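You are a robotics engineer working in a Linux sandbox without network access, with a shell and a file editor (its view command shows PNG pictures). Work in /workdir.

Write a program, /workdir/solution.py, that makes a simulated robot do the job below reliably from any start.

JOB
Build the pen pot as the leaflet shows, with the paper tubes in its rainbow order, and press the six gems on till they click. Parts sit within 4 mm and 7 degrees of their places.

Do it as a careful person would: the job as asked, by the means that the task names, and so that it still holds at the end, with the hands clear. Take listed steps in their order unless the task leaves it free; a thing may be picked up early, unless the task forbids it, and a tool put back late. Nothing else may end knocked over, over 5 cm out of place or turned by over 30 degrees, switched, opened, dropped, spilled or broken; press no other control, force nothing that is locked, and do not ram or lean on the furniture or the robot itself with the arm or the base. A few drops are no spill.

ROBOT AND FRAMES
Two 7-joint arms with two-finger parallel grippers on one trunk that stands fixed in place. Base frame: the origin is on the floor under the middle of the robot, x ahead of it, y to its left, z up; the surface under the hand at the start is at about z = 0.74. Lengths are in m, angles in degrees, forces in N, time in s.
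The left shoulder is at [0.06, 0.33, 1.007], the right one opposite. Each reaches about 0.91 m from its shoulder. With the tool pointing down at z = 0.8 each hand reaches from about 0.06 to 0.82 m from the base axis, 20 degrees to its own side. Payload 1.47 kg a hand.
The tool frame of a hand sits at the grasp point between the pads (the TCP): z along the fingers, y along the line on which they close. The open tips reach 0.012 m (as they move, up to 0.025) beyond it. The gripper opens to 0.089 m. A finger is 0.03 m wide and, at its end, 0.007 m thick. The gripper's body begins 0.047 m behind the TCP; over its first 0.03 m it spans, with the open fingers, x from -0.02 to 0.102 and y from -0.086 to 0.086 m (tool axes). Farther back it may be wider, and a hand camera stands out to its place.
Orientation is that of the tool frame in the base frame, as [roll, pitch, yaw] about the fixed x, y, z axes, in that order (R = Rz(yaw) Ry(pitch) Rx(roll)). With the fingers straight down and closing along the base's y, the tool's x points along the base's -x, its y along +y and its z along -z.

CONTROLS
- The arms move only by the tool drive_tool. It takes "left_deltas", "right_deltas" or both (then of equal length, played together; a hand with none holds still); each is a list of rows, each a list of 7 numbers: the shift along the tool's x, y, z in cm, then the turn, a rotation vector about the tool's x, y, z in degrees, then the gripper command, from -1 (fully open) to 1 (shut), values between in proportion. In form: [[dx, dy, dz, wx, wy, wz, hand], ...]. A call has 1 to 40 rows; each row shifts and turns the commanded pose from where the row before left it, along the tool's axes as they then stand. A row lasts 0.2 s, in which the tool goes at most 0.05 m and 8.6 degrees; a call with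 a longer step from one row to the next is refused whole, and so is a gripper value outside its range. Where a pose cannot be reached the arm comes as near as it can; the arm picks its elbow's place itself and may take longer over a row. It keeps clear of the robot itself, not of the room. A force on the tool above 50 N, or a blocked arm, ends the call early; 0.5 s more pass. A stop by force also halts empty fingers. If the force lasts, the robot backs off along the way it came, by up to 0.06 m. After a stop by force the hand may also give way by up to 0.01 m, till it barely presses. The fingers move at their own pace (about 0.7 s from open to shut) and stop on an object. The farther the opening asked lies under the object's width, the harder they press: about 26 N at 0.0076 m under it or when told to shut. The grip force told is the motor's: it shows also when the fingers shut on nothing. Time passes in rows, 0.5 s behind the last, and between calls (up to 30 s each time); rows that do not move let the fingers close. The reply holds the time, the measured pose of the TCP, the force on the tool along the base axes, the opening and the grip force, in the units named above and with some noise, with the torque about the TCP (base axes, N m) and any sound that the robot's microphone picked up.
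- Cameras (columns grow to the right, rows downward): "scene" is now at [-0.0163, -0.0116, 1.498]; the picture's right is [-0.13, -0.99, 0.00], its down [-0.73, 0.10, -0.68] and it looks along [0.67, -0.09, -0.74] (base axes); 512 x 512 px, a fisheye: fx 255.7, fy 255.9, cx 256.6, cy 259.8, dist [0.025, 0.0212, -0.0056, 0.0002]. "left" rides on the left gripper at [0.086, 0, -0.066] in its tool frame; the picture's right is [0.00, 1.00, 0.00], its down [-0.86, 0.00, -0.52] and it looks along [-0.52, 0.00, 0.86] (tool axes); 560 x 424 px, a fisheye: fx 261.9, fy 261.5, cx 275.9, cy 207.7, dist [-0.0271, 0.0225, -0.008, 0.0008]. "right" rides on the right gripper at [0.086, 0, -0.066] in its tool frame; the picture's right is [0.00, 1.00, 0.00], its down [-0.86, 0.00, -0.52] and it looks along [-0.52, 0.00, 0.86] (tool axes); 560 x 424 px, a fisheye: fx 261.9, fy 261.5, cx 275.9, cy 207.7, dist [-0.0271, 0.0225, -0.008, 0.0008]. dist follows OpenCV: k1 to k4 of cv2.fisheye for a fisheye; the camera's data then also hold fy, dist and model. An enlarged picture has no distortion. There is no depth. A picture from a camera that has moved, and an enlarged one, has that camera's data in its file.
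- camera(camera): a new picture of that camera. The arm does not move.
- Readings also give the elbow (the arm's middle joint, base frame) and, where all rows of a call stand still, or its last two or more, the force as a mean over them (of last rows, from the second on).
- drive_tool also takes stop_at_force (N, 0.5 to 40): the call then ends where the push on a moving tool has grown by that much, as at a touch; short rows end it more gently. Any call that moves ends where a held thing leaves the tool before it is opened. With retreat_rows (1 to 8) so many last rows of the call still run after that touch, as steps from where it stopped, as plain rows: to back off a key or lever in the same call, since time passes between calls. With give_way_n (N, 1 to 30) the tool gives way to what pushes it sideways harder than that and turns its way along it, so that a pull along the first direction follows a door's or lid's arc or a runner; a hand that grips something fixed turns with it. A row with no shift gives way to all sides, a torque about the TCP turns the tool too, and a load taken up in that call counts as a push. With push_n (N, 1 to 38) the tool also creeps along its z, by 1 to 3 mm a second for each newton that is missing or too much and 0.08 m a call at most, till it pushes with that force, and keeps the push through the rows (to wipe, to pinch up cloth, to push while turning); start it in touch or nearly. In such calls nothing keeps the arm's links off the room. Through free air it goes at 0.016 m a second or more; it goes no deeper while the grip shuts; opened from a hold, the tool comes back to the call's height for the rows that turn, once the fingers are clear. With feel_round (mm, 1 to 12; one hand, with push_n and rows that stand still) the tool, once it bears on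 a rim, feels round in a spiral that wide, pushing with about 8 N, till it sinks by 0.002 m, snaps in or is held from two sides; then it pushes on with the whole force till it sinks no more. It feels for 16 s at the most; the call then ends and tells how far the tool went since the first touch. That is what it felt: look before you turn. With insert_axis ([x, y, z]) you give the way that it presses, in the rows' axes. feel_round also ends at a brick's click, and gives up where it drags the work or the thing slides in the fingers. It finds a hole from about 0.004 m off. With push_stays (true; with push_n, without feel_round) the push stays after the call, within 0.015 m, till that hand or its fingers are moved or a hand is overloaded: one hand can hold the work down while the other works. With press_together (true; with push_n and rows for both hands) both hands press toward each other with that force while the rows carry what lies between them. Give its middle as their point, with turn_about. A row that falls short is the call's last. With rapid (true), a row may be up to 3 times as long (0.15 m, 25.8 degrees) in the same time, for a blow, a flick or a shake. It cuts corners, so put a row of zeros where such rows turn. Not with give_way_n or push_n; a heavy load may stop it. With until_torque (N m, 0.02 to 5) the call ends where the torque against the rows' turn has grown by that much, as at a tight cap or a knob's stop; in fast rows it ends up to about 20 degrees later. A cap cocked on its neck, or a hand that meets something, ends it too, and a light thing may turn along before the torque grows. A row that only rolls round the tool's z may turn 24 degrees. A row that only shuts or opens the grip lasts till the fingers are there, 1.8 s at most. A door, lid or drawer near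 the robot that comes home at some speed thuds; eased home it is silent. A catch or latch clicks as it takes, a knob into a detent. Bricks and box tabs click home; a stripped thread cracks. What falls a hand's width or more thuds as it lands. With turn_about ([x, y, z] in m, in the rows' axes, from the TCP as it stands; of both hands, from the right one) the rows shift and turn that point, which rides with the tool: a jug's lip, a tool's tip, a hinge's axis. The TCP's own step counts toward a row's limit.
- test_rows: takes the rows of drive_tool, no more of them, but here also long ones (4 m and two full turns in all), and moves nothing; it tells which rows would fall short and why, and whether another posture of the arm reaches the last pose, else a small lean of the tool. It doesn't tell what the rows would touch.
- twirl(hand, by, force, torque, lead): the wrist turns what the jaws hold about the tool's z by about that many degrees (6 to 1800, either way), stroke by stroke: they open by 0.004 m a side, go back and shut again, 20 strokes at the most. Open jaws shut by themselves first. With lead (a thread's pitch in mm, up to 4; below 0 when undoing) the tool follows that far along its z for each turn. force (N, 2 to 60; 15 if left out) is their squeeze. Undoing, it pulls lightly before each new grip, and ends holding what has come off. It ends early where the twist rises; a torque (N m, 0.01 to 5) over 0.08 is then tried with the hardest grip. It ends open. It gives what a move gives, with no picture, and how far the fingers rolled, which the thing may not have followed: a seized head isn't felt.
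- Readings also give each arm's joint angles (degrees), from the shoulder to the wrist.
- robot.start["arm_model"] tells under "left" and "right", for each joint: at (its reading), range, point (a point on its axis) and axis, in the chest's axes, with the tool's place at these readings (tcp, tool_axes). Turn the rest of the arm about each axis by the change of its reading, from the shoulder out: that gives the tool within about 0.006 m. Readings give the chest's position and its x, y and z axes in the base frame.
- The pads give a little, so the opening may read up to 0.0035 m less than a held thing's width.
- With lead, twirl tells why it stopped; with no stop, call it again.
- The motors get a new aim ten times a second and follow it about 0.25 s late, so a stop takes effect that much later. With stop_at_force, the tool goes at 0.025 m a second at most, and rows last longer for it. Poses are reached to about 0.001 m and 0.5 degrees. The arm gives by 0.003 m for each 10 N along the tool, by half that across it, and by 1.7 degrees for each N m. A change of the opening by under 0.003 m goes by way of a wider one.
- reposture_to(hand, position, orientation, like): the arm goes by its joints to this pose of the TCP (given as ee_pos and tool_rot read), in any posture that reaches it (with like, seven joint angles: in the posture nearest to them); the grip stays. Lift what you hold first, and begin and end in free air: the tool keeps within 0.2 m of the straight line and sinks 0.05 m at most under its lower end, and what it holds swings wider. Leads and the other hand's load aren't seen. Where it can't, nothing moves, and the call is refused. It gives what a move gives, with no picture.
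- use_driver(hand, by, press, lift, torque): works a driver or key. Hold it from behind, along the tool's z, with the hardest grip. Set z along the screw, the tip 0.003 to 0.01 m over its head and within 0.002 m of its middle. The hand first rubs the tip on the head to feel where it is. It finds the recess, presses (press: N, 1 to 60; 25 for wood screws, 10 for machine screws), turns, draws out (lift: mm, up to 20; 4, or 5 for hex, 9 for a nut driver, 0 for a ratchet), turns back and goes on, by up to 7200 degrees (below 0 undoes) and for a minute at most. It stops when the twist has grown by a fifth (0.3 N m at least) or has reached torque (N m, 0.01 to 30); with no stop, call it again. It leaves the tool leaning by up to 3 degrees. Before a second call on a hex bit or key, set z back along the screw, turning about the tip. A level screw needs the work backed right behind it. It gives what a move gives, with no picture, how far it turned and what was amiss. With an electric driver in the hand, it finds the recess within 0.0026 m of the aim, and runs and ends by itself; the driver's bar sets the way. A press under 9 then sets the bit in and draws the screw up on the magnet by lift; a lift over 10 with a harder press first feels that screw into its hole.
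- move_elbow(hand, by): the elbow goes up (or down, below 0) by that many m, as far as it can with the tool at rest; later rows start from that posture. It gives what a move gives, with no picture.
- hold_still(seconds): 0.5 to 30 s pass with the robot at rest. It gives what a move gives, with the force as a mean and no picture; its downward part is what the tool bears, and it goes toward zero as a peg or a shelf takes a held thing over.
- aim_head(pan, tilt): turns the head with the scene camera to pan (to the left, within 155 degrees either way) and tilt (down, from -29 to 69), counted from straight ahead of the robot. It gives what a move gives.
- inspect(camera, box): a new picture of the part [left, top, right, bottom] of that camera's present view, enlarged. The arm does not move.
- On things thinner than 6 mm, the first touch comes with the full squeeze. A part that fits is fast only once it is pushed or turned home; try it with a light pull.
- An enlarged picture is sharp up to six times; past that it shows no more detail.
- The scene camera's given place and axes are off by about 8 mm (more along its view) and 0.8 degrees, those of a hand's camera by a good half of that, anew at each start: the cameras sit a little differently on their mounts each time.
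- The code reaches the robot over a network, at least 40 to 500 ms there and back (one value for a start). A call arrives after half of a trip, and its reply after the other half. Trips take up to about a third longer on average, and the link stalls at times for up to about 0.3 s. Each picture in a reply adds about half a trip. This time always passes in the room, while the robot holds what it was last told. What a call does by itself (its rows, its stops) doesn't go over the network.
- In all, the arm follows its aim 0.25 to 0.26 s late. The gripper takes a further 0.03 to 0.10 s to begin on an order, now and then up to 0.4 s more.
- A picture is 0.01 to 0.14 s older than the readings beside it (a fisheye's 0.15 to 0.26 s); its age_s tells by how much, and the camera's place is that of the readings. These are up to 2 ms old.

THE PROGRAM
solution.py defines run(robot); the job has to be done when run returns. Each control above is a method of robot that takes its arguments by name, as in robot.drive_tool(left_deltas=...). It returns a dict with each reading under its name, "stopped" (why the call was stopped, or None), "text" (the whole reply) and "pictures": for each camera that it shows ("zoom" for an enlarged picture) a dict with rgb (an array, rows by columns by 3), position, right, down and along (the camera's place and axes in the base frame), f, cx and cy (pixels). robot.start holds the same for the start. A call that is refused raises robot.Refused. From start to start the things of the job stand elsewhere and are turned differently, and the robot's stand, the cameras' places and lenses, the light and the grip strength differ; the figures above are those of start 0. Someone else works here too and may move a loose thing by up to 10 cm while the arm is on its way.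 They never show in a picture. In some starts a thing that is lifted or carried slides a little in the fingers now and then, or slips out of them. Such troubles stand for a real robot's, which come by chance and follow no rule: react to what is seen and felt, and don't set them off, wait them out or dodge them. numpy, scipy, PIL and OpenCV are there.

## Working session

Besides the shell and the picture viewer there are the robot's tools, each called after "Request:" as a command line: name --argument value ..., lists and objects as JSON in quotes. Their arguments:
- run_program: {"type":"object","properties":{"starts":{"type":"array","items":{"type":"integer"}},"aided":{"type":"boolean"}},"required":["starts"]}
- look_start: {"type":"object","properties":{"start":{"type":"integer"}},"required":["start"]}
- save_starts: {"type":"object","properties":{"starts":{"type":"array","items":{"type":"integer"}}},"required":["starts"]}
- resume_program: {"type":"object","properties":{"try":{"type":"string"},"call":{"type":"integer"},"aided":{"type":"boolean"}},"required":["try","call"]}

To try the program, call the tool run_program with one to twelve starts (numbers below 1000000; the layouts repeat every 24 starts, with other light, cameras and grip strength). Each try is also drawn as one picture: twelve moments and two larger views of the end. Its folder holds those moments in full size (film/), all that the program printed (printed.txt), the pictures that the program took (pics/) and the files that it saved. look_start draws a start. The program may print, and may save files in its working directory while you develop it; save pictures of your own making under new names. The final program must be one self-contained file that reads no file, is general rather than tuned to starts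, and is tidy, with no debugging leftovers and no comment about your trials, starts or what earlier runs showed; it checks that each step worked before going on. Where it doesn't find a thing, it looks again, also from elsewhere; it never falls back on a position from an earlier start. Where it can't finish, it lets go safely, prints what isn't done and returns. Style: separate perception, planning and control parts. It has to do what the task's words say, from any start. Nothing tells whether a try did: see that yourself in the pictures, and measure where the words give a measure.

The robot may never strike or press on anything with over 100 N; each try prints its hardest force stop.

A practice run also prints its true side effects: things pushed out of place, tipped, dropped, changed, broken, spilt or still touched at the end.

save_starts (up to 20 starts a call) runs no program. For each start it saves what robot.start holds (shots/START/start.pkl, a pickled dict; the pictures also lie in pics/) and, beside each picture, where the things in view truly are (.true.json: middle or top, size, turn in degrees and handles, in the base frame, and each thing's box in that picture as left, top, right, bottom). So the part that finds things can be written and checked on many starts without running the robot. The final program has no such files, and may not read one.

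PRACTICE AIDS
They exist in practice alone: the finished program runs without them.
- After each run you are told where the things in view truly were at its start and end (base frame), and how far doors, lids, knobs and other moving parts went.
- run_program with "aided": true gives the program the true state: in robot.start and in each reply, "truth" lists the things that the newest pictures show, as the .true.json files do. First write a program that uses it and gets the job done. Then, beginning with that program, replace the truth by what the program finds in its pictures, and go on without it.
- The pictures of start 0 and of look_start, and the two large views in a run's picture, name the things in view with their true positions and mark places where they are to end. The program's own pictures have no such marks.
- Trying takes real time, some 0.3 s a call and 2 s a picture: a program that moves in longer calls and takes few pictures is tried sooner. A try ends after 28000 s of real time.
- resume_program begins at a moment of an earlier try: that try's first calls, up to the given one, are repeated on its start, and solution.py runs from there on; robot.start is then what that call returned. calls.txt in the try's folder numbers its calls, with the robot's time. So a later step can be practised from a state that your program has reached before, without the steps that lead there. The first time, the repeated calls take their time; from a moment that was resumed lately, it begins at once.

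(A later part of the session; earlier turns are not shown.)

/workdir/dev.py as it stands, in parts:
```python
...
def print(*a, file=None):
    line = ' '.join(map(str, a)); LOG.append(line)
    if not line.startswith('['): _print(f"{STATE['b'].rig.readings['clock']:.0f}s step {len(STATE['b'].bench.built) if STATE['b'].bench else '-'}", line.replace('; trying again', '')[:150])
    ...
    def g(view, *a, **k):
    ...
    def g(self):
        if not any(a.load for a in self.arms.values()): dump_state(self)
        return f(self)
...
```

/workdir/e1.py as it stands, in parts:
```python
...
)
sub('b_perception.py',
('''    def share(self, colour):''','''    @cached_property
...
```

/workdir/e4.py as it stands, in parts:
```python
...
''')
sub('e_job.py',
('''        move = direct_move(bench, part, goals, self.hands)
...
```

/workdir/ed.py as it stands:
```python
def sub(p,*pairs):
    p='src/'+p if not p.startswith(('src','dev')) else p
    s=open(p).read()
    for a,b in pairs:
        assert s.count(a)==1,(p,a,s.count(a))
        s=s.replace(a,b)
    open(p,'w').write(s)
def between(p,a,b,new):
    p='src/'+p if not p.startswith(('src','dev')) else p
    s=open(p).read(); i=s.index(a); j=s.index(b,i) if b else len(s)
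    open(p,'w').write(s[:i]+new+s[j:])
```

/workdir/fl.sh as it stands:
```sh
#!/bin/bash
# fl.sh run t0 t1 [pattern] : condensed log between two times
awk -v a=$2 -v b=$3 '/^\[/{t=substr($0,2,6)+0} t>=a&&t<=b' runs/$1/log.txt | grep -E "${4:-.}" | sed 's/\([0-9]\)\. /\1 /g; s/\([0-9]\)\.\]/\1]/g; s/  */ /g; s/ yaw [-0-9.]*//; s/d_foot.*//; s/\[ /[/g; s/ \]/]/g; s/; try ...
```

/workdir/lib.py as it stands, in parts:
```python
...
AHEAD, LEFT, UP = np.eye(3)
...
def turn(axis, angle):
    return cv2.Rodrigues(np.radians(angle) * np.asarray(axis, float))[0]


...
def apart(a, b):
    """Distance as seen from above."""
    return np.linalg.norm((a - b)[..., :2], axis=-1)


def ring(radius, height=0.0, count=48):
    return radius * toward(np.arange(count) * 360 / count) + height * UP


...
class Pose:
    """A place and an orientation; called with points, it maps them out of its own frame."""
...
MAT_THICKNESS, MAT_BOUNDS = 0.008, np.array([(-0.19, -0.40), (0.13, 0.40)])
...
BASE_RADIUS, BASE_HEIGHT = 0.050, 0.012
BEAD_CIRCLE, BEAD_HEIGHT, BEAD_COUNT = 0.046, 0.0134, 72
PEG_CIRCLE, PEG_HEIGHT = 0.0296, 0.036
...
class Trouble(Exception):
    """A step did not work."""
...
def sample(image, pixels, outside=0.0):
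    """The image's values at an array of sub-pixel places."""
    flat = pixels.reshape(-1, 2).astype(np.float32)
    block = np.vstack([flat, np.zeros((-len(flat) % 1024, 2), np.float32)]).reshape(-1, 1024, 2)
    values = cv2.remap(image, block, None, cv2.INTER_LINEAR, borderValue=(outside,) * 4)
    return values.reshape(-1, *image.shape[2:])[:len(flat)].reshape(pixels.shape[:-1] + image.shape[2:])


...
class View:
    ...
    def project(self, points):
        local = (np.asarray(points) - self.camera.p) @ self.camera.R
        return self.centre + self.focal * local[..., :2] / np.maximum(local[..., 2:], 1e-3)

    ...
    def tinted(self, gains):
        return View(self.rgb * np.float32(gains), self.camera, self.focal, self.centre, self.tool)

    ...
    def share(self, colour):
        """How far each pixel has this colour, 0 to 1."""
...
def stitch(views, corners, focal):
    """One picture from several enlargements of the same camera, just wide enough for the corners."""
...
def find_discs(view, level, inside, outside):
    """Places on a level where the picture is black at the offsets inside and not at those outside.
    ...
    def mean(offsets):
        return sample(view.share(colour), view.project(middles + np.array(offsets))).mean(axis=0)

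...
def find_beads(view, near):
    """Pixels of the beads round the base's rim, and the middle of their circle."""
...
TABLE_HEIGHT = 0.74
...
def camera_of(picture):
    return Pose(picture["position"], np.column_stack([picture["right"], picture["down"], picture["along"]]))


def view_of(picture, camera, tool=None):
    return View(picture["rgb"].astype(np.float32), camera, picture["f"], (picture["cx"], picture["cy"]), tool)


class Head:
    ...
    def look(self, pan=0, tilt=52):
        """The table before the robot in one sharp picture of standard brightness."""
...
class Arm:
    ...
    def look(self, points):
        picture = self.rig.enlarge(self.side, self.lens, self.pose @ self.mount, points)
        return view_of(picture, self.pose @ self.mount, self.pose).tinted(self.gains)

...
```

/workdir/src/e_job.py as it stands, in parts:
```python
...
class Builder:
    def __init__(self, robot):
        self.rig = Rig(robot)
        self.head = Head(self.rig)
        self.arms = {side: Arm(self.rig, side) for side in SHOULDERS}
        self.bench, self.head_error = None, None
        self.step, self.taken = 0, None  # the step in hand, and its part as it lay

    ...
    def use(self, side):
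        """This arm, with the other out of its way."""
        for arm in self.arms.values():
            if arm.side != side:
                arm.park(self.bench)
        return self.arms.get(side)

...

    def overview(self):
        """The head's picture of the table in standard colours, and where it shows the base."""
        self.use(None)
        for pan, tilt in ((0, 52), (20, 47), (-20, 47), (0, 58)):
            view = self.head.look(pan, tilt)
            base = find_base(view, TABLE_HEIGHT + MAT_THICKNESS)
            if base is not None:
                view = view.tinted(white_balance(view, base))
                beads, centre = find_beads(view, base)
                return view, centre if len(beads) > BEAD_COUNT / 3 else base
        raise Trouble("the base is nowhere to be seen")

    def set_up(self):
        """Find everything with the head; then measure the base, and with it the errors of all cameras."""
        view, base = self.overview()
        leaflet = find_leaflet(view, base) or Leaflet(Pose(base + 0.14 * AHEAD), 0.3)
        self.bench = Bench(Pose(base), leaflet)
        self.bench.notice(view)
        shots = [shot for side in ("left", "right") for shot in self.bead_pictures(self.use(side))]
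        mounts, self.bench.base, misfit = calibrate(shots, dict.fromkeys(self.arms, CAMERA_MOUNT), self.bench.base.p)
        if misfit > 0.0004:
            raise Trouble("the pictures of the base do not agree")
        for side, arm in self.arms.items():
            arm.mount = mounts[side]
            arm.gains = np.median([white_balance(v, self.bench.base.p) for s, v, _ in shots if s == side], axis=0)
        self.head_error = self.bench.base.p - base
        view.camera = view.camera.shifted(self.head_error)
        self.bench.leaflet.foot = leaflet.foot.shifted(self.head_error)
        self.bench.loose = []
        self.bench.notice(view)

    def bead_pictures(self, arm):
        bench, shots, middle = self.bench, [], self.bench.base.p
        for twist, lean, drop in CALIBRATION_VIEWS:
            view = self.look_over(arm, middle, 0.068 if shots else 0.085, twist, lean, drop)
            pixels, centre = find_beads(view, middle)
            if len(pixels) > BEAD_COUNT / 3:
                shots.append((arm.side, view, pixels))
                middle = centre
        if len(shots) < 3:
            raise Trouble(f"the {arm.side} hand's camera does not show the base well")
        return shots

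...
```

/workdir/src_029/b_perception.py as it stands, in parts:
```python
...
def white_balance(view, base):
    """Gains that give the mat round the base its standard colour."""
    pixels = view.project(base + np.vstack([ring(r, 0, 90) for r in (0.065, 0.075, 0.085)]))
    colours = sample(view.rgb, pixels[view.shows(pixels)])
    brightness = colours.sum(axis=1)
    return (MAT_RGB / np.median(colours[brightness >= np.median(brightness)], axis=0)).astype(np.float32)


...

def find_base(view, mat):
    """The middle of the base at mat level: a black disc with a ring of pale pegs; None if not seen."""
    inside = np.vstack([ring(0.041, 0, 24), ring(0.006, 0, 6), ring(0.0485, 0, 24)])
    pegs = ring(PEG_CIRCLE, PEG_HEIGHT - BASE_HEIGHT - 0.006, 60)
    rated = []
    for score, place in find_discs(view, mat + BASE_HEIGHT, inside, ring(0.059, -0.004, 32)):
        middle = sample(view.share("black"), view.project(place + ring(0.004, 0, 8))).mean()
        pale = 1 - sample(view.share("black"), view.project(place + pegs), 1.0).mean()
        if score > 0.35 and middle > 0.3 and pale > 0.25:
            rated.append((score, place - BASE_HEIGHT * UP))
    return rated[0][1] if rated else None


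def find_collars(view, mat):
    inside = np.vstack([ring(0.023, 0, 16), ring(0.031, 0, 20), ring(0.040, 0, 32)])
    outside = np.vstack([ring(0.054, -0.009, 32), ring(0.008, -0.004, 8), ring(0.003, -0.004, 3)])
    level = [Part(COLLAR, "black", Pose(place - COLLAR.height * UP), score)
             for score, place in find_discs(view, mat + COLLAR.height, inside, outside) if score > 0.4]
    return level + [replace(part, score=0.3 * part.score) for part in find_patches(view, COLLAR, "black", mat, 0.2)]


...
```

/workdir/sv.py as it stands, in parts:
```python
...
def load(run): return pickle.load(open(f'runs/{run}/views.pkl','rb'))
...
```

```bash
cd /workdir && cp -r src src_029 && cat tl.py | head -40; ls runs/029_start52/pics | head -40; head -30 runs/029_start52/calls.txt | tr '\n' ';'
```

```text
from lib import *
import pickle,time,sys
np.set_printoptions(precision=1,suppress=True,linewidth=170)
def asview(z,g=1): return View(z['rgb'].astype(np.float32)*np.float32(g),Pose(z['position'],np.stack([z['right'],z['down'],z['along']],1)),z['f'],(z['cx'],z['cy']),Pose(z['tcp'],z['R']) if 'tcp' in z else None)
def show(v,parts,tag='',size=400,crop=False):
    im=(255*(v.rgb.clip(0,255)/255)**.8).astype(np.uint8)[:,:,::-1].copy(); k=size/max(im.shape[:2])
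    im=cv2.resize(im,None,fx=k,fy=k,interpolation=cv2.INTER_AREA if k<1 else cv2.INTER_CUBIC)
    for p in parts:
        if p is None: continue
        pts=outline(v,p)[0]
        if p.kind is COLLAR: pts=np.vstack([pts,STUD_GLINTS])
        for q in v.project(p.pose(pts)): cv2.circle(im,tuple(np.round(((q+.5)*k-.5)*16).astype(int).clip(-30000,30000)),8,(0,255,0),-1,cv2.LINE_AA,4)
    out=np.zeros((size,size,3),np.uint8); out[:im.shape[0],:im.shape[1]]=im[:size,:size]
    cv2.putText(out,str(tag),(3,14),0,.5,(0,255,255),1); return out
def sheet(ims,cols,name='v/b.png'):
    while len(ims)%cols: ims.append(ims[0]*0)
    cv2.imwrite(name,np.vstack([np.hstack(ims[i:i+cols]) for i in range(0,len(ims),cols)]))
def tell(p): return None if p is None else f'{p} foot {p.pose.p*1000} top {p.top*1000} tilt {p.pose.tilt:.1f} yaw {heading(p.pose.R[:,0]):.1f} axis {heading(p.pose.axis):.0f} sc {p.score:.2f}'
def scatter(x,y,c,title,size=430):
    im=np.full((size,size,3),255,np.uint8); n=lambda v:(v-v.min())/(np.ptp(v)+1e-9)
    col=cv2.applyColorMap((n(c)*255).astype(np.uint8)[:,None],cv2.COLORMAP_JET)[:,0]
    for a,b,k in zip(n(x),n(y),col): cv2.circle(im,(int(10+a*(size-20)),int(size-10-b*(size-55))),2,tuple(map(int,k)),-1)
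    cv2.putText(im,title,(3,14),0,.45,(0,0,0)); cv2.putText(im,f'x {x.min():.3g}..{x.max():.3g} y {y.min():.3g}..{y.max():.3g} c {c.min():.3g}..{c.max():.3g}',(3,32),0,.42,(0,0,0)); return im
000_left.json
000_left.png
000_right.json
000_right.png
000_scene.json
000_scene.png
005_scene.json
005_scene.png
006_zoom.json
006_zoom.png
007_zoom.json
007_zoom.png
008_zoom.json
008_zoom.png
011_zoom.json
011_zoom.png
013_zoom.json
013_zoom.png
015_zoom.json
015_zoom.png
018_zoom.json
018_zoom.png
020_zoom.json
020_zoom.png
026_scene.json
026_scene.png
027_zoom.json
027_zoom.png
028_zoom.json
028_zoom.png
029_zoom.json
029_zoom.png
032_zoom.json
032_zoom.png
034_zoom.json
034_zoom.png
036_zoom.json
036_zoom.png
039_zoom.json
039_zoom.png
1 4.2 s reposture_to;2 8.5 s reposture_to;3 9.8 s aim_head;4 9.8 s camera;5 10.0 s inspect;6 10.1 s inspect;7 10.2 s inspect;8 18.4 s drive_tool;9 18.4 s inspect;10 20.3 s drive_tool;11 20.4 s inspect;12 23.3 s drive_tool;13 23.4 s inspect;14 27.4 s drive_tool;15 27.5 s inspect;16 31.8 s drive_tool;17 31.9 s inspect;18 32.9 s drive_tool;19 33.9 s drive_tool;20 36.1 s reposture_to;21 37.2 s aim_head;22 37.3 s camera;23 37.4 s inspect;24 37.5 s inspect;25 37.6 s inspect;26 45.1 s drive_tool;27 45.2 s inspect;28 47.0 s drive_tool;29 47.1 s inspect;30 50.0 s drive_tool;
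```

```bash
cd /workdir && python - <<'EOF'
import cv2, numpy as np, glob
ims=[]
for r in ['029_start52','029_start49','029_start48']:
    fs=sorted(glob.glob(f'runs/{r}/pics/*_zoom.png'))[3:8]
    ims.append(np.hstack([cv2.resize(cv2.imread(f),(300,300),interpolation=cv2.INTER_AREA) for f in fs]))
    print(fs, cv2.imread(fs[0]).shape)
cv2.imwrite('v/b.png',np.vstack(ims))
EOF
```

```text
['runs/029_start52/pics/011_zoom.png', 'runs/029_start52/pics/013_zoom.png', 'runs/029_start52/pics/015_zoom.png', 'runs/029_start52/pics/018_zoom.png', 'runs/029_start52/pics/020_zoom.png'] (560, 560, 3)
['runs/029_start49/pics/011_zoom.png', 'runs/029_start49/pics/013_zoom.png', 'runs/029_start49/pics/017_zoom.png', 'runs/029_start49/pics/019_zoom.png', 'runs/029_start49/pics/022_zoom.png'] (560, 560, 3)
['runs/029_start48/pics/012_zoom.png', 'runs/029_start48/pics/014_zoom.png', 'runs/029_start48/pics/018_zoom.png', 'runs/029_start48/pics/020_zoom.png', 'runs/029_start48/pics/023_zoom.png'] (560, 560, 3)
```

View /workdir/v/b.png

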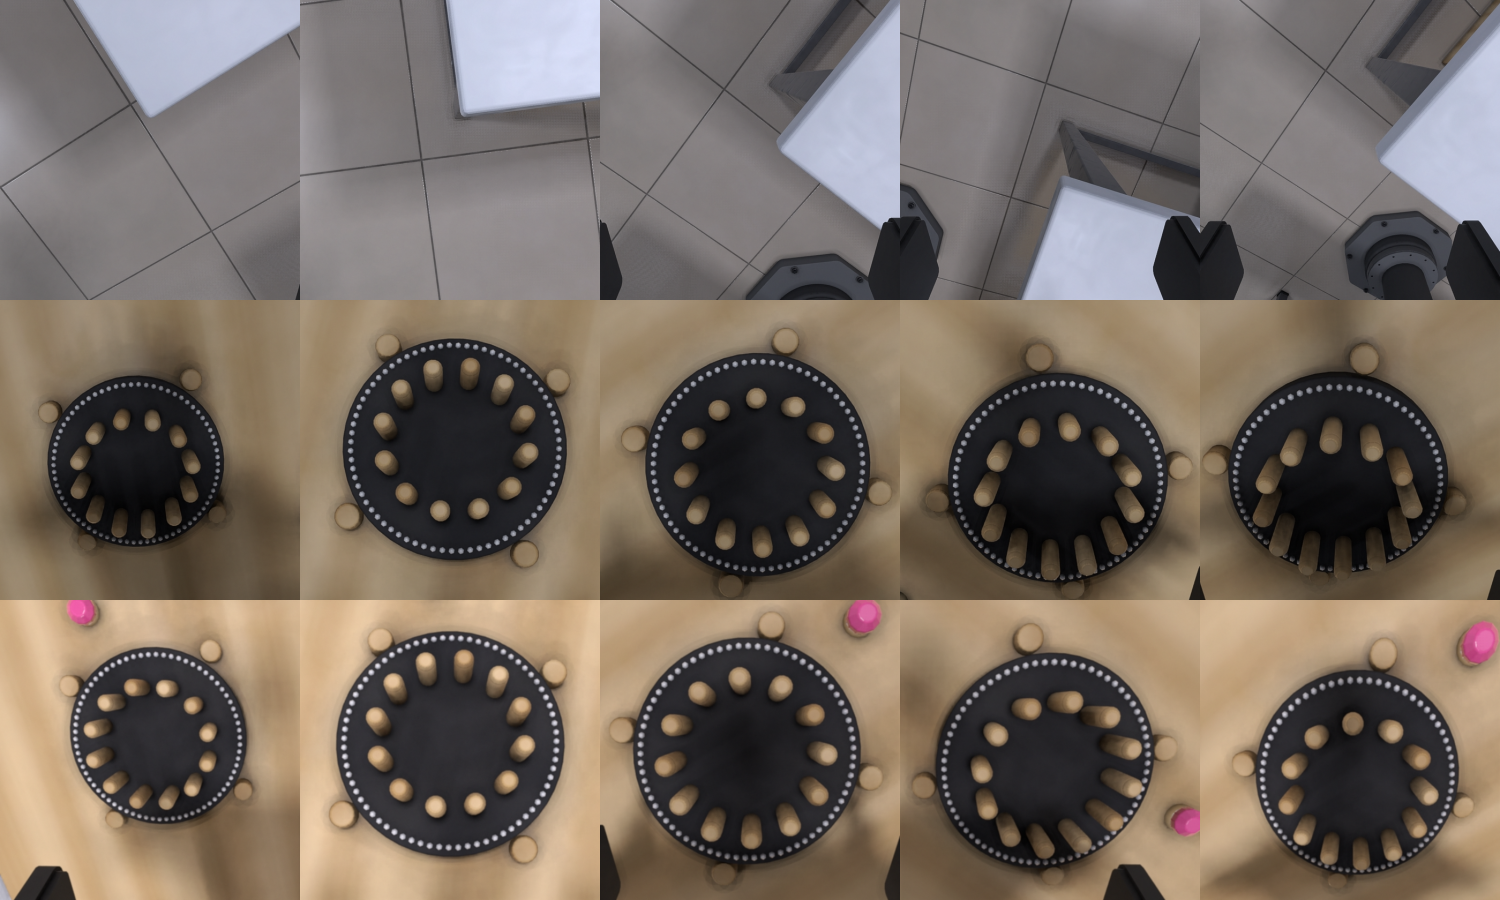

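```bash
cd /workdir && cat runs/029_start52/pics/006_zoom.json; cat > hv.py <<'EOF'
"""head views of runs, rebuilt from their pics"""
from tl import *
import json,glob,os
def pic(f):
    d=json.load(open(f[:-4]+'.json')); d['rgb']=cv2.imread(f)[:,:,::-1]; return d
def head_views(run):
    fs=sorted(glob.glob(f'runs/{run}/pics/*.png')); out=[]
    for i,f in enumerate(fs):
        if f.endswith('scene.png') and '000_' not in f and all(g.endswith('zoom.png') for g in fs[i+1:i+4]): out.append(fs[i+1:i+4])
    return out
def head_view(fs,pan=0):
    ps=[pic(f) for f in fs]; tiles=[view_of(p,camera_of(p)) for p in ps]
    strips = Pose(R=turn(UP, pan))([[(x, y + side, TABLE_HEIGHT) for x in (0.28, 0.95) for side in (-0.22, 0.22)] for y in (-0.4, 0, 0.4)])
    view = stitch(tiles, np.vstack([*strips, *(strips + 0.06 * UP)]), 1000)
    return view.tinted(150 / np.median(view.rgb[..., 1][view.rgb[..., 1] > 0]))
EOF
python - <<'EOF'
from hv import *
v=head_view(head_views('029_start52')[0])
inside = np.vstack([ring(0.041, 0, 24), ring(0.006, 0, 6), ring(0.0485, 0, 24)])
pegs = ring(PEG_CIRCLE, PEG_HEIGHT - BASE_HEIGHT - 0.006, 60)
for s,p in find_discs(v,.76,inside,ring(0.059,-.004,32)):
    print(round(s,2),p*1000,sample(v.share("black"), v.project(p + ring(0.004, 0, 8))).mean(),1 - sample(v.share("black"), v.project(p + pegs), 1.0).mean(), len(find_beads(v,p-.012*UP)[0]))
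print(v.rgb.shape)
a=v.rgb.clip(0,255).astype(np.uint8)[:,:,::-1]; b=cv2.cvtColor((v.share('black')*255).astype(np.uint8),cv2.COLOR_GRAY2BGR)
cv2.imwrite('v/b.png',cv2.resize(np.vstack([a,b]),None,fx=.7,fy=.7,interpolation=cv2.INTER_AREA))
EOF
```

```text
{"position": [-0.0205, -0.0001, 1.4911], "right": [-0.0005, -1.0, 0.0], "down": [-0.7885, 0.0004, -0.615], "along": [0.615, -0.0003, -0.7885], "f": 781.5, "cx": -112.1, "cy": 243.7, "age_s": 0.214}0.69 [545.9 288.1 760. ] 0.0 0.04602927 33
0.67 [697.  -27.5 760. ] 0.13635948 0.63569736 45
0.43 [449.  633.4 760. ] 1.0 0.4034893 32
0.34 [ 952.4 -119.1  760. ] 0.84375 0.11184734 5
0.32 [918.8 618.4 760. ] 0.98192155 0.28031462 0
0.32 [767.3 791.7 760. ] 0.55126643 0.378828 11
0.29 [ 399.3 -520.6  760. ] 1.0 0.22237581 12
0.29 [414.8 257.2 760. ] 1.0 0.58562326 12
(588, 1699, 3)
```

View /workdir/v/b.png

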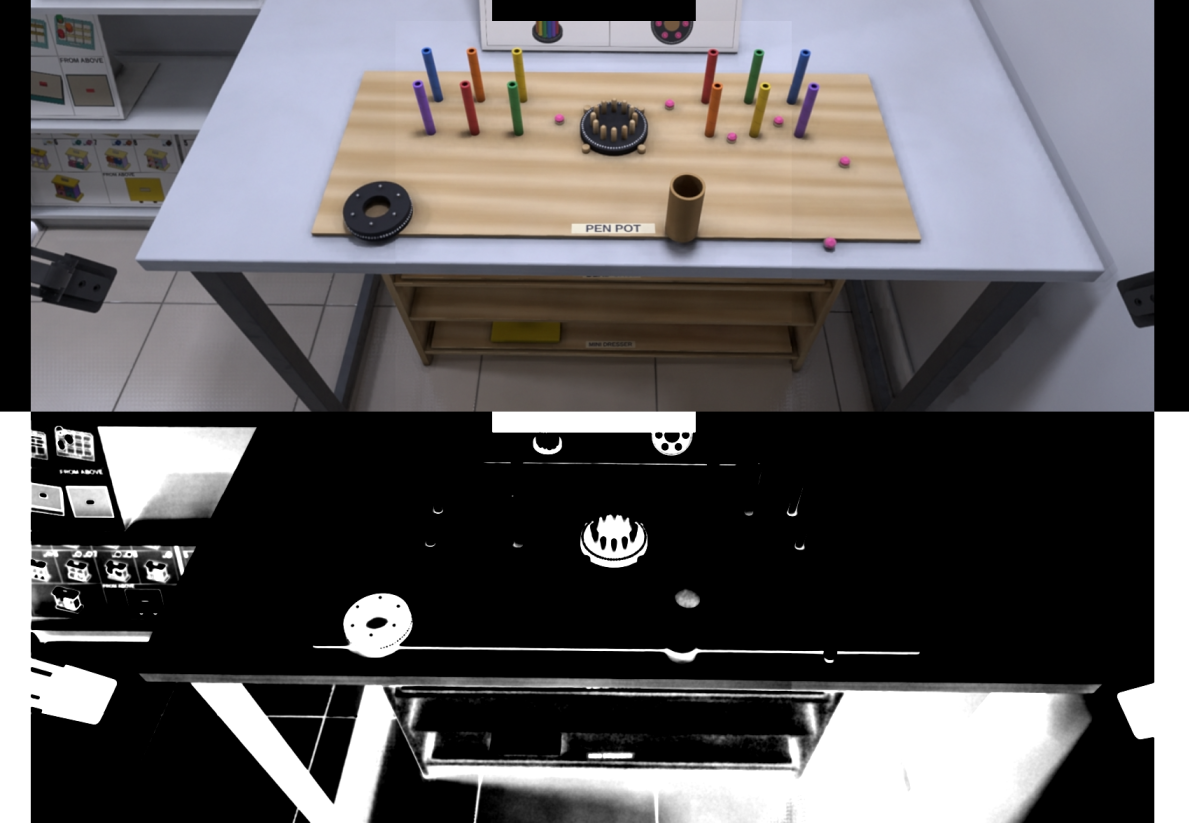

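```bash
cd /workdir && cat > b1.py <<'EOF'
from hv import *
BASES={0:(.695,-.105),1:(.645,-.055),2:(.645,-.055),3:(.695,.045),5:(.695,.045),9:(.695,.045),4:(.695,-.005),6:(.595,.045),7:(.545,-.055),8:(.545,.045),10:(.545,-.105),11:(.595,-.005)}
def firsts(pat='02[02-9]'):
    seen=set()
    for r in sorted(glob.glob(f'runs/{pat}_start*'))[::-1]:
        r=r[5:]; k=int(r.split('start')[1])
        if k in seen or not head_views(r): continue
        seen.add(k); yield r,k,head_view(head_views(r)[0]),np.r_[BASES[k%24],.748]
if __name__=='__main__':
  inside = np.vstack([ring(0.041, 0, 24), ring(0.006, 0, 6), ring(0.0485, 0, 24)])
  pegs = ring(PEG_CIRCLE, PEG_HEIGHT - BASE_HEIGHT - 0.006, 60)
  for r,k,v,b in firsts():
    out=[]
    for s,p in find_discs(v,.76,inside,ring(0.059,-.004,32)):
        if s<.3: continue
        S=lambda im,pts,o=0.: sample(im,v.project(p+pts),o)
        bl=v.share('black'); h,sa,va=v.hsv; around=ring(.07,-.012,48)
        out.append(f"{'*' if apart(p,b)<.04 else ' '}{s:.2f} mid {S(bl,ring(.004,0,8)).mean():.2f} {S(bl,ring(.014,0,24)).mean():.2f} pale {1-S(bl,pegs,1.).mean():.2f} wood {np.mean((S(sa,around)>.22)&(abs(S(h,around)-35)<15)):.2f} b {len(find_beads(v,p-.012*UP)[0])}")
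    print(r[4:],' |'.join(out[:4]))
EOF
python b1.py
```

```text
start59 *0.80 mid 1.00 0.76 pale 0.70 wood 1.00 b 57 | 0.76 mid 0.00 0.78 pale 0.03 wood 0.65 b 53 | 0.44 mid 0.59 0.39 pale 0.70 wood 0.12 b 27 | 0.44 mid 1.00 1.00 pale 0.05 wood 0.00 b 23
start58 *0.76 mid 1.00 0.76 pale 0.78 wood 1.00 b 54 | 0.67 mid 0.00 0.73 pale 0.03 wood 0.98 b 30 | 0.43 mid 0.75 0.36 pale 0.67 wood 0.00 b 10 | 0.38 mid 0.98 0.98 pale 0.01 wood 0.00 b 2
start57  0.77 mid 0.17 1.00 pale 0.16 wood 0.54 b 31 |*0.74 mid 0.85 0.74 pale 0.81 wood 0.98 b 50 | 0.38 mid 1.00 1.00 pale 0.00 wood 0.00 b 25 | 0.37 mid 0.42 0.33 pale 0.64 wood 0.00 b 17
start56 *0.84 mid 1.00 0.86 pale 0.57 wood 0.54 b 59 | 0.67 mid 0.00 0.66 pale 0.08 wood 0.15 b 54 | 0.45 mid 1.00 0.47 pale 0.75 wood 0.00 b 6 | 0.45 mid 1.00 1.00 pale 0.00 wood 0.00 b 18
start55 *0.82 mid 1.00 0.82 pale 0.71 wood 1.00 b 59 | 0.72 mid 0.14 0.91 pale 0.05 wood 1.00 b 44 | 0.49 mid 0.87 0.44 pale 0.68 wood 0.00 b 18 | 0.45 mid 1.00 1.00 pale 0.00 wood 0.00 b 27
start54 *0.83 mid 1.00 0.77 pale 0.67 wood 1.00 b 58 | 0.72 mid 0.89 0.83 pale 0.30 wood 0.31 b 25 | 0.47 mid 0.58 0.41 pale 0.66 wood 0.00 b 22 | 0.38 mid 1.00 1.00 pale 0.20 wood 0.00 b 6
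start53 *0.72 mid 0.75 0.62 pale 0.79 wood 0.96 b 51 | 0.62 mid 0.00 0.85 pale 0.04 wood 0.69 b 37 | 0.40 mid 1.00 1.00 pale 0.00 wood 0.00 b 31 | 0.36 mid 1.00 1.00 pale 0.24 wood 0.00 b 6
start52  0.69 mid 0.00 0.95 pale 0.05 wood 0.65 b 33 |*0.67 mid 0.14 0.58 pale 0.64 wood 0.98 b 45 | 0.43 mid 1.00 1.00 pale 0.40 wood 0.00 b 32 | 0.34 mid 0.84 0.60 pale 0.11 wood 0.00 b 5
start51 *0.76 mid 0.76 0.68 pale 0.84 wood 1.00 b 51 | 0.71 mid 0.00 0.82 pale 0.07 wood 0.60 b 36 | 0.49 mid 1.00 1.00 pale 0.00 wood 0.00 b 26 | 0.45 mid 1.00 1.00 pale 0.00 wood 0.00 b 29
start50 *0.77 mid 1.00 0.77 pale 0.80 wood 1.00 b 54 | 0.72 mid 0.00 0.78 pale 0.07 wood 0.58 b 36 | 0.44 mid 0.45 0.36 pale 0.63 wood 0.00 b 13 | 0.36 mid 1.00 1.00 pale 0.24 wood 0.00 b 4
start49 *0.76 mid 1.00 0.74 pale 0.76 wood 1.00 b 52 | 0.70 mid 0.00 0.79 pale 0.04 wood 0.81 b 35 | 0.41 mid 0.13 0.29 pale 0.60 wood 0.00 b 13 | 0.36 mid 1.00 1.00 pale 0.24 wood 0.00 b 6
start48 *0.77 mid 0.99 0.75 pale 0.84 wood 1.00 b 52 | 0.64 mid 0.06 0.95 pale 0.25 wood 0.33 b 23 | 0.40 mid 0.33 0.33 pale 0.61 wood 0.00 b 19 | 0.34 mid 1.00 1.00 pale 0.00 wood 0.00 b 27
start9 *0.73 mid 0.90 0.67 pale 0.85 wood 0.94 b 51 | 0.72 mid 0.12 0.93 pale 0.25 wood 0.54 b 33 | 0.48 mid 1.00 1.00 pale 0.04 wood 0.00 b 30 | 0.45 mid 1.00 1.00 pale 0.00 wood 0.00 b 23
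start8 *0.82 mid 1.00 0.80 pale 0.75 wood 1.00 b 58 | 0.66 mid 0.00 0.65 pale 0.05 wood 0.65 b 50 | 0.49 mid 1.00 1.00 pale 0.00 wood 0.00 b 27 | 0.46 mid 0.67 0.37 pale 0.67 wood 0.00 b 14
start7 *0.84 mid 1.00 0.84 pale 0.65 wood 0.96 b 60 | 0.77 mid 0.22 0.93 pale 0.04 wood 0.98 b 41 | 0.47 mid 1.00 0.47 pale 0.70 wood 0.00 b 15 | 0.46 mid 1.00 1.00 pale 0.00 wood 0.00 b 25
start1 *0.74 mid 1.00 0.80 pale 0.82 wood 1.00 b 50 | 0.65 mid 0.39 0.63 pale 0.25 wood 0.81 b 36 | 0.40 mid 0.49 0.41 pale 0.69 wood 0.00 b 7 | 0.40 mid 1.00 1.00 pale 0.10 wood 0.00 b 24
start32 *0.86 mid 1.00 0.84 pale 0.56 wood 0.25 b 59 | 0.66 mid 0.01 0.66 pale 0.05 wood 0.02 b 57 | 0.45 mid 1.00 0.49 pale 0.72 wood 0.00 b 19 | 0.45 mid 1.00 1.00 pale 0.05 wood 0.00 b 23
start31 *0.81 mid 1.00 0.83 pale 0.76 wood 1.00 b 57 | 0.70 mid 0.00 0.79 pale 0.03 wood 1.00 b 42 | 0.49 mid 0.91 0.42 pale 0.70 wood 0.00 b 21 | 0.42 mid 1.00 1.00 pale 0.00 wood 0.00 b 24
start10 *0.84 mid 1.00 0.77 pale 0.52 wood 0.77 b 63 | 0.77 mid 0.45 0.90 pale 0.03 wood 0.69 b 52 | 0.47 mid 0.98 0.47 pale 0.63 wood 0.00 b 16 | 0.40 mid 1.00 1.00 pale 0.22 wood 0.00 b 7
start3 *0.75 mid 0.76 0.68 pale 0.80 wood 1.00 b 48 | 0.70 mid 0.00 0.81 pale 0.07 wood 0.60 b 35 | 0.35 mid 1.00 1.00 pale 0.25 wood 0.00 b 2 | 0.32 mid 1.00 1.00 pale 0.27 wood 0.00 b 5
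start4 *0.73 mid 0.89 0.64 pale 0.86 wood 1.00 b 49 | 0.73 mid 0.00 0.88 pale 0.04 wood 0.65 b 38 | 0.36 mid 1.00 1.00 pale 0.24 wood 0.00 b 6 | 0.33 mid 0.92 0.89 pale 0.04 wood 0.00 b 8
start2  0.74 mid 0.00 0.58 pale 0.05 wood 0.56 b 34 |*0.65 mid 0.46 0.60 pale 0.71 wood 1.00 b 51 | 0.36 mid 1.00 1.00 pale 0.23 wood 0.00 b 5 | 0.35 mid 1.00 0.71 pale 0.00 wood 0.06 b 6
start11 *0.73 mid 1.00 0.76 pale 0.83 wood 1.00 b 51 | 0.64 mid 0.00 0.70 pale 0.07 wood 0.65 b 35 | 0.44 mid 1.00 0.42 pale 0.79 wood 0.12 b 5 | 0.38 mid 1.00 1.00 pale 0.22 wood 0.00 b 0
start0 *0.68 mid 0.99 0.73 pale 0.90 wood 1.00 b 48 | 0.63 mid 0.00 0.93 pale 0.25 wood 0.40 b 25 | 0.39 mid 0.39 0.32 pale 0.61 wood 0.00 b 15 | 0.36 mid 1.00 1.00 pale 0.24 wood 0.00 b 5
start6 *0.73 mid 1.00 0.75 pale 0.81 wood 1.00 b 52 | 0.60 mid 0.86 0.71 pale 0.39 wood 0.29 b 23 | 0.42 mid 0.42 0.39 pale 0.74 wood 0.00 b 14 | 0.40 mid 0.95 0.72 pale 0.59 wood 0.25 b 25
```

```bash
cd /workdir && python - <<'EOF'
from ed import *
between('b_perception.py','def find_base(view, mat):','def find_collars(','''def find_bases(view, mat):
    """Places at mat level, each rated from 0 to 1, that look like the base: a black disc with pale pegs and beads."""
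    inside = np.vstack([ring(0.041, 0, 24), ring(0.006, 0, 6), ring(0.0485, 0, 24)])
    pegs = ring(PEG_CIRCLE, PEG_HEIGHT - BASE_HEIGHT - 0.006, 60)
    for score, place in find_discs(view, mat + BASE_HEIGHT, inside, ring(0.059, -0.004, 32)):
        pale = 1 - sample(view.share("black"), view.project(place + pegs), 1.0).mean()
        beads, middle = find_beads(view, place - BASE_HEIGHT * UP)
        yield score * min(pale / 0.5, 1) * len(beads) / BEAD_COUNT, middle


''')
between('e_job.py','    def overview(self):','    def set_up(self):','''    def overview(self):
        """The head's picture of the table in standard colours, and where it shows the base."""
        self.use(None)
        best = 0.02, None, None
        for pan, tilt in ((0, 52), (20, 47), (-20, 47), (0, 58)):
            view = self.head.look(pan, tilt)
            for rating, base in find_bases(view, TABLE_HEIGHT + MAT_THICKNESS):
                rating /= 1 + 2 * sum(apart(base, other) < 0.04 for other in self.false_bases)
                best = max(best, (rating, view, base), key=lambda sighting: sighting[0])
            if best[0] > 0.25:
                break
        _, view, base = best
        if not view:
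            raise Trouble("the base is nowhere to be seen")
        return view.tinted(white_balance(view, base)), base

''')
sub('e_job.py',('''        self.bench, self.head_error = None, None
''','''        self.bench, self.head_error, self.false_bases = None, None, []
'''),('''        if len(shots) < 3:
            raise''','''        if len(shots) < 3:
            self.false_bases.append(bench.base.p)
            raise'''))
EOF
./build.sh dev.py; cat > b2.py <<'EOF'
from b1 import *
for r,k,v,b in firsts():
    t=time.time(); L=sorted(find_bases(v,.748),key=lambda x:-x[0]); w=v.tinted(white_balance(v,L[0][1]))
    print(r[9:],f'{L[0][0]:.2f}',(L[0][1]-b)[:2]*1000,(find_beads(w,L[0][1])[1]-L[0][1])[:2]*1000,f'next {L[1][0]:.2f} {time.time()-t:.1f}s',white_balance(v,L[0][1])*100,end=' ; ')
EOF
python b2.py
```

```text
59 0.64 [13.5 -9.3] [0. 0.] next 0.16 2.3s [99.6 97.  87.2] ; 58 0.57 [1.3 1.9] [0. 0.] next 0.06 2.1s [98.6 97.8 94.2] ; 57 0.51 [-2.5  3.5] [0. 0.] next 0.10 2.4s [94.7 88.1 77.4] ; 56 0.68 [3.8 2.6] [0. 0.] next 0.08 1.6s [108.2  96.8  81.8] ; 55 0.67 [  1.6 -14.1] [0. 0.] next 0.12 2.2s [103.5  99.4  87.6] ; 54 0.67 [8.4 3.8] [0. 0.] next 0.15 2.1s [102.4  99.8  90.4] ; 53 0.51 [-17.4   9.2] [0. 0.] next 0.05 2.3s [93.2 91.5 84.4] ; 52 0.42 [  9.5 -22.5] [0. 0.] next 0.16 2.2s [87.6 84.2 72. ] ; 51 0.53 [10.8 -7.8] [0. 0.] next 0.11 2.1s [95.6 92.9 86.5] ; 50 0.57 [-3.8  7.6] [0. 0.] next 0.08 2.1s [96.8 91.4 84.2] ; 49 0.55 [-2.3  8.6] [-1.5  0. ] next 0.07 2.0s [94.9 92.5 83. ] ; 48 0.56 [ 6.5 14. ] [0. 0.] next 0.10 2.5s [88.9 83.7 73. ] ; 9 0.52 [1.  9.5] [0. 0.] next 0.17 2.3s [90.1 88.7 77. ] ; 8 0.66 [18.3  5.6] [0. 0.] next 0.09 1.8s [100.2  96.6  89.3] ; 7 0.70 [2.5 9.8] [0. 0.] next 0.10 2.2s [107.2  98.8  86.3] ; 1 0.51 [-6.7  0.3] [1.5 0.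 ] next 0.16 2.0s [96.2 89.7 78.3] ; 32 0.70 [14.5 -0.5] [0. 0.] next 0.12 1.8s [108.5  96.5  78.8] ; 31 0.64 [-0.2 -9.6] [0. 0.] next 0.14 2.1s [99.8 97.6 87.8] ; 10 0.73 [-7.1  0.7] [0. 0.] next 0.10 1.8s [108.3 100.8  85.3] ; 3 0.50 [6.5 1.5] [0. 0.] next 0.05 1.9s [92.4 90.3 82.7] ; 4 0.50 [-4. -3.] [0. 0.] next 0.08 2.3s [90.2 87.6 80.7] ; 2 0.46 [7.4 3.5] [0. 0.] next 0.04 1.8s [90.8 90.4 82.6] ; 11 0.52 [-16.3 -10.1] [0.  1.5] next 0.05 2.0s [99.3 99.2 93.9] ; 0 0.45 [-12.   19.3] [0. 0.] next 0.11 2.3s [85.1 83.5 81.4] ; 6 0.53 [ -8.5 -17.5] [0. 0.] next 0.15 1.9s [94.5 95.1 88.1] ; 
```

```bash
cd /workdir && ./fl.sh 029_start49 440 720 | grep -v heard; echo; ./fl.sh 029_start49 860 1100 | grep -v heard
```

```text
[442 #224] v60 notice 8 
[442 #224] plan 0.0s picks 224 left cost 0.5 tool tilt 12 twist -27 direct
[445 #226] v61 sight liner foot[657 299 748] top[657 299 842] tilt 0.0 sc 0.95 d_top[-2.7 1.8 -0] 
[450 #228] took left twist -27 lean 12 open 0.0426 direct
[454 #230] v62 held liner foot[645 -54.7 877] top[645 -54.8 971] tilt 0.4 sc 0.97 d_top[-0.1 0.1 0.1] 
[461 #232] guarded from [0.2 0.4 85.3] to [0.3 0.3 0.6] F [0.3, 0.2, -0.3] twist 3
[464 #235] v63 at liner foot[646 -55.3 760] top[646 -55.4 854] tilt 0.4 sc 0.74 d_top[1.6 -0.7 -0] 
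[464 #235] STEP 13 collar foot[502 224 748] top[502 224 767] tilt 0.0 sc 0.98
[470 #237] v64 notice 7 NEW collar[512 225]:1.00 GONE collar[502 224]:0.98
[470 #237] plan 0.2s picks 665 left cost 2.9 tool tilt 0 twist 10 direct
[474 #239] v65 sight collar foot[509 224 748] top[509 224 767] tilt 0.0 sc 0.87 d_top[-2.2 -1.2 0] 
[480 #241] took left twist 10 lean 0 open 0.0318 direct
[483 #243] v66 held collar foot[643 -55.4 877] top[643 -55.6 896] tilt 1.0 sc 0.78 d_top[0.7 -0.2 0] 
[490 #246] guarded from [0.2 -0.4 16.7] to [0.6 0.1 1.4] F [-0.7, 0.5, 2.8] twist 81
[493 #249] v67 at collar foot[648 -51.6 844] top[649 -51.6 863] tilt 0.9 sc 0.12 d_top[4.2 3.2 -0.2] 
the collar is not in its place
[503 #255] v68 at collar foot[648 -54.6 844] top[648 -54.7 863] tilt 0.3 sc 0.35 d_top[3 0 0] 
[512 #264] v69 notice 7 NEW collar[447 -57.4]:0.13 
[512 #264] STEP 13 collar foot[447 -57.4 740] top[447 -57.4 759] tilt 0.0 sc 0.13
[521 #266] v70 notice 6 GONE collar[447 -57.4]:0.13
[521 #266] plan 0.1s picks 473 right cost 1.4 tool tilt 0 twist -8 direct
[525 #268] v71 sight None 
[530 #270] v72 notice 6 
[544 #276] v75 fallen x3 None 
the collar is not where it was seen
[559 #282] v76 at collar foot[648 -55.3 844] top[648 -55.4 863] tilt 0.5 sc 0.31 d_top[3.8 -0.7 -0.1] 
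[568 #291] v77 notice 6 
[571 #296] v78 notice 6 
[578 #298] v79 notice 7 NEW collar[617 -458]:0.07 
[578 #298] STEP 13 collar foot[617 -458 740] top[617 -458 759] tilt 0.0 sc 0.07
[581 #300] v80 notice 6 GONE collar[617 -458]:0.07
[581 #300] plan 0.1s picks 187 right cost 1.6 tool tilt 0 twist 16 direct
[585 #302] v81 sight None 
[589 #304] v82 notice 6 
[602 #310] v85 fallen x3 None 
the collar is not where it was seen
[617 #316] v86 at collar foot[647 -53.9 843] top[647 -53.9 862] tilt 0.2 sc 0.36 d_top[2.8 0.8 -0.4] 
[626 #325] v87 notice 6 
[630 #330] v88 notice 6 
[636 #332] v89 notice 6 
[639 #334] v90 notice 6 
[643 #336] v91 notice 6 
[646 #338] v92 notice 6 
[654 #343] v93 notice 6 
[658 #345] v94 notice 7 NEW collar[624 40.2]:0.79 
[658 #345] STEP 13 collar foot[624 40.2 748] top[624 40.2 767] tilt 0.0 sc 0.79
[671 #351] v95 notice 7 
[671 #351] plan 0.0s picks 240 right cost 2.1 tool tilt 12 twist -21 direct
[675 #353] v96 sight collar foot[621 37.1 748] top[621 37.1 767] tilt 0.0 sc 0.81 d_top[-1 -3.3 -0] 
[683 #357] took right twist -21 lean 12 open 0.033 direct
[687 #359] v97 held collar foot[646 -54.1 877] top[646 -54.5 896] tilt 1.3 sc 0.78 d_top[1 -0.5 -0] 
[692 #361] guarded from [-0.1 -0.3 16.8] to [0.5 0.9 1.2] F [-0.7, -0.7, 1.8] twist 69
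[695 #364] v98 at collar foot[646 -54.5 844] top[646 -54.6 863] tilt 0.7 sc 0.84 d_top[1.3 0.1 0.2] 
[695 #364] STEP 14 gem foot[547 5.7 748] top[547 5.7 760] tilt 0.0 sc 0.81
[710 #366] v99 notice 6 
[710 #366] plan 0.0s picks 251 right cost 0.6 tool tilt 6 twist 26 direct
[715 #368] v100 sight gem foot[546 5 748] top[546 5 760] tilt 0.0 sc 0.84 d_top[-0.5 -1.1 0] 
[719 #370] took right twist 26 lean 6 open 0.0142 direct

[863 #431] took right twist -22 lean 0 open 0.0145 direct
[867 #433] v121 held gem foot[619 -38.7 896] top[618 -38.8 909] tilt 0.5 sc 0.80 d_top[-0.4 -0.1 0.2] 
[867 #434] v122 fit_outline collar foot[647 -53.7 844] top[647 -53.9 863] tilt 0.6 sc 0.88 d_top[-0 0.2 0] 
[870 #435] guarded from [-0.4 0.7 24.3] to [-0.2 -0.1 0.3] F [-0.4, -0.3, 1.2] twist 3
[875 #437] guarded from [-0.1 0.2 14.6] to [0.3 0.6 8.3] F [0.4, 0.4, 1.0] twist 3
[878 #440] v123 at gem foot[620 -38.5 864] top[620 -38.5 876] tilt 1.0 sc 0.93 d_top[1 0.9 0.7] 
[878 #440] STEP 19 gem foot[538 -25.9 748] top[538 -25.9 760] tilt 0.0 sc 0.83
[883 #442] v124 notice 1 
[883 #442] plan 0.4s picks 240 right cost 5.2 tool tilt 6 twist -2 direct
[889 #444] v125 sight gem foot[538 -27.1 748] top[538 -27.1 760] tilt 0.0 sc 0.92 d_top[-0.3 -1.3 0] 
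the fingers did not close on the gem as they should
[914 #461] v126 notice 1 
[914 #461] STEP 19 gem foot[486 -61.7 748] top[486 -61.7 760] tilt 0.0 sc 0.74
[923 #463] v127 notice 1 
[923 #463] plan 0.5s picks 406 left cost 3.9 tool tilt 6 twist 12 direct
[928 #465] v128 sight gem foot[486 -58.6 748] top[486 -58.6 760] tilt 0.0 sc 0.91 d_top[-0.4 0.1 0] 
[933 #467] took left twist 12 lean 6 open 0.014 direct
[936 #469] v129 held gem foot[621 -72.2 897] top[621 -72.1 910] tilt 0.8 sc 0.69 d_top[0.6 -0.6 -0.2] 
[936 #470] v130 fit_outline collar foot[647 -53.8 844] top[647 -53.8 863] tilt 0.2 sc 0.82 d_top[-0.2 0.1 0] 
[939 #471] guarded from [1.1 -2.1 25.3] to [0.4 1 0.7] F [0.1, 0.2, 0.3] twist -25
[946 #474] >> [' 12 (left hand): touch
[946 #474] guarded from [-0 0.4 15.5] to [0.4 -0.2 10.6] F [-1.0, 0.1, 1.2] twist -25
[947 #476] v131 held gem foot[620 -70.1 894] top[620 -69.9 907] tilt 0.8 sc 0.75 d_top[-0.1 0.1 -0.2] 
[947 #477] v132 fit_outline collar foot[645 -53.9 844] top[645 -53.8 863] tilt 0.2 sc 0.85 d_top[-1.3 -0.1 0.1] 
[951 #478] guarded from [3 -2.9 25.1] to [0.1 0.1 0.4] F [0.7, -0.2, -0.3] twist -24
[955 #480] >> [' 8 (left hand): touch
[955 #480] guarded from [-0 0.4 16.7] to [0.8 0.5 16.9] F [-0.3, 0.2, 1.2] twist -25
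[956 #482] v133 held gem foot[618 -68.7 901] top[618 -68.6 913] tilt 0.3 sc 0.70 d_top[0.2 0.7 -0] 
[956 #483] v134 fit_outline collar foot[645 -54.2 844] top[645 -54.1 863] tilt 0.4 sc 0.89 d_top[-0.4 -0.2 -0.2] 
[960 #484] guarded from [-2.1 3.6 25.1] to [-0.3 -0.1 -0.2] F [0.3, 0.0, 0.5] twist -24
[968 #488] >> [' 12 (left hand): touch
[968 #488] guarded from [-0.2 -0 14.7] to [0.6 0.2 9.9] F [-0.2, -0.1, 1.3] twist -24
[969 #490] v135 held gem foot[620 -69.5 894] top[620 -69.4 907] tilt 0.5 sc 0.72 d_top[-0.2 -0.4 -0.2] 
[969 #491] v136 fit_outline collar foot[646 -54.8 844] top[646 -54.7 863] tilt 0.5 sc 0.84 d_top[0.7 -0.6 0.2] 
[973 #492] guarded from [4.2 -2.1 25.6] to [-0.8 0.3 -0.8] F [0.1, -0.4, 0.3] twist -25
[977 #494] >> [' 8 (left hand): touch
[977 #494] guarded from [-0.1 -0.1 17] to [0.9 -0.4 17.2] F [-0.2, -0.1, 1.3] twist -24
[978 #496] v137 held gem foot[617 -69.2 901] top[617 -69.2 914] tilt 0.3 sc 0.70 d_top[0 0.6 -0.1] 
[978 #497] v138 fit_outline collar foot[646 -55.3 844] top[646 -55.1 863] tilt 0.6 sc 0.90 d_top[-0 -0.4 0] 
[982 #498] guarded from [-3.3 3.2 25.3] to [-0.9 -0.4 -0.8] F [-0.1, -0.1, 0.0] twist -25
[987 #500] >> [' 12 (left hand): touch
[987 #500] guarded from [-0.1 -0.2 14.9] to [0.4 -0.4 9.8] F [0.6, 0.6, 1.3] twist -25
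[988 #502] v139 held gem foot[619 -70.9 894] top[619 -70.8 906] tilt 0.5 sc 0.76 d_top[-0.1 -0.4 -0.2] 
[988 #503] v140 fit_outline collar foot[645 -55.2 844] top[645 -55 863] tilt 0.6 sc 0.83 d_top[-0.5 0.1 -0.1] 
[992 #504] guarded from [3.2 -2.2 25.5] to [-0.6 0.6 0.3] F [0.7, 0.6, -0.1] twist -24
[996 #506] >> [' 9 (left hand): touch
[996 #506] guarded from [-0.1 0 17.3] to [-0 0.3 17.6] F [0.1, -0.1, 1.7] twist -24
[998 #508] v141 held gem foot[617 -70.9 901] top[617 -70.8 913] tilt 0.5 sc 0.70 d_top[-0 0.6 -0.1] 
[998 #509] v142 fit_outline collar foot[645 -55.3 844] top[645 -55.1 863] tilt 0.6 sc 0.88 d_top[-0.6 -0.1 -0] 
[1002 #510] guarded from [-1.4 2.3 24.4] to [-0.3 0.3 -0.9] F [-0.3, 0.0, -0.1] twist -24
[1008 #513] >> [' 13 (left hand): touch
[1008 #513] guarded from [-0.1 -0.2 15.1] to [1.3 -1.1 9.9] F [0.4, -0.4, 2.4] twist -24
[1009 #515] v143 held gem foot[618 -71.3 894] top[618 -71.2 906] tilt 0.5 sc 0.77 d_top[-0.1 -0.4 -0.2] 
[1009 #516] v144 fit_outline collar foot[644 -55.4 844] top[644 -55.2 863] tilt 0.6 sc 0.83 d_top[-0.8 -0.1 0.2] 
[1013 #517] guarded from [2.2 -2.3 25.1] to [-0.7 0.8 -1.2] F [-0.1, -0.3, -0.5] twist -24
[1017 #519] >> [' 8 (left hand): touch
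[1017 #519] guarded from [-0.4 -0.2 16.9] to [0.5 -0.7 16.7] F [-0.1, 0.2, 1.6] twist -24
[1018 #521] v145 held gem foot[616 -70.9 901] top[616 -70.9 914] tilt 0.2 sc 0.69 d_top[0 0.6 -0.1] 
the gem will not click on
[1021 #523] v146 held gem foot[525 -53.7 896] top[525 -53.5 909] tilt 0.6 sc 0.80 d_top[-0 -0.3 -0.2] 
[1028 #525] >> [' 14 (left hand): touch
[1028 #525] guarded from [-1.1 0.5 32] to [0.5 -0.5 9.3] F [0.2, -0.1, 0.0] twist -5
[1030 #528] v147 sight gem foot[525 -55 748] top[525 -55 760] tilt 0.0 sc 0.87 d_top[-0.5 0.2 -1.3] 
[1050 #542] v148 notice 1 
[1050 #542] STEP 19 gem foot[525 -57.7 748] top[525 -57.7 760] tilt 0.0 sc 0.74
[1059 #544] v149 notice 1 
[1059 #544] plan 0.2s picks 289 left cost 2.5 tool tilt 12 twist -20 direct
[1065 #547] v150 sight gem foot[525 -55.3 748] top[525 -55.3 760] tilt 0.0 sc 0.87 d_top[-0.4 0.3 0] 
[1070 #549] took left twist -21 lean 12 open 0.0143 direct
[1073 #551] v151 held gem foot[617 -71.6 897] top[617 -71.5 910] tilt 0.6 sc 0.90 d_top[0.1 0.1 0] 
[1073 #552] v152 fit_outline collar foot[644 -55.6 844] top[644 -55.4 863] tilt 0.7 sc 0.72 d_top[0.2 -0.2 -0.2] 
[1076 #553] guarded from [0.3 0 25] to [-0.4 -0.4 0.3] F [-0.2, -0.2, 1.0] twist -54
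[1086 #558] guarded from [-0.1 0.4 14.3] to [1.1 -0.5 8.7] F [-0.3, -0.2, 1.3] twist -55
[1089 #561] v153 at gem foot[618 -71.4 864] top[618 -71.5 876] tilt 0.6 sc 0.89 d_top[0.8 0.1 0.7] 
The pen pot is built.
[1095 #564] end
```

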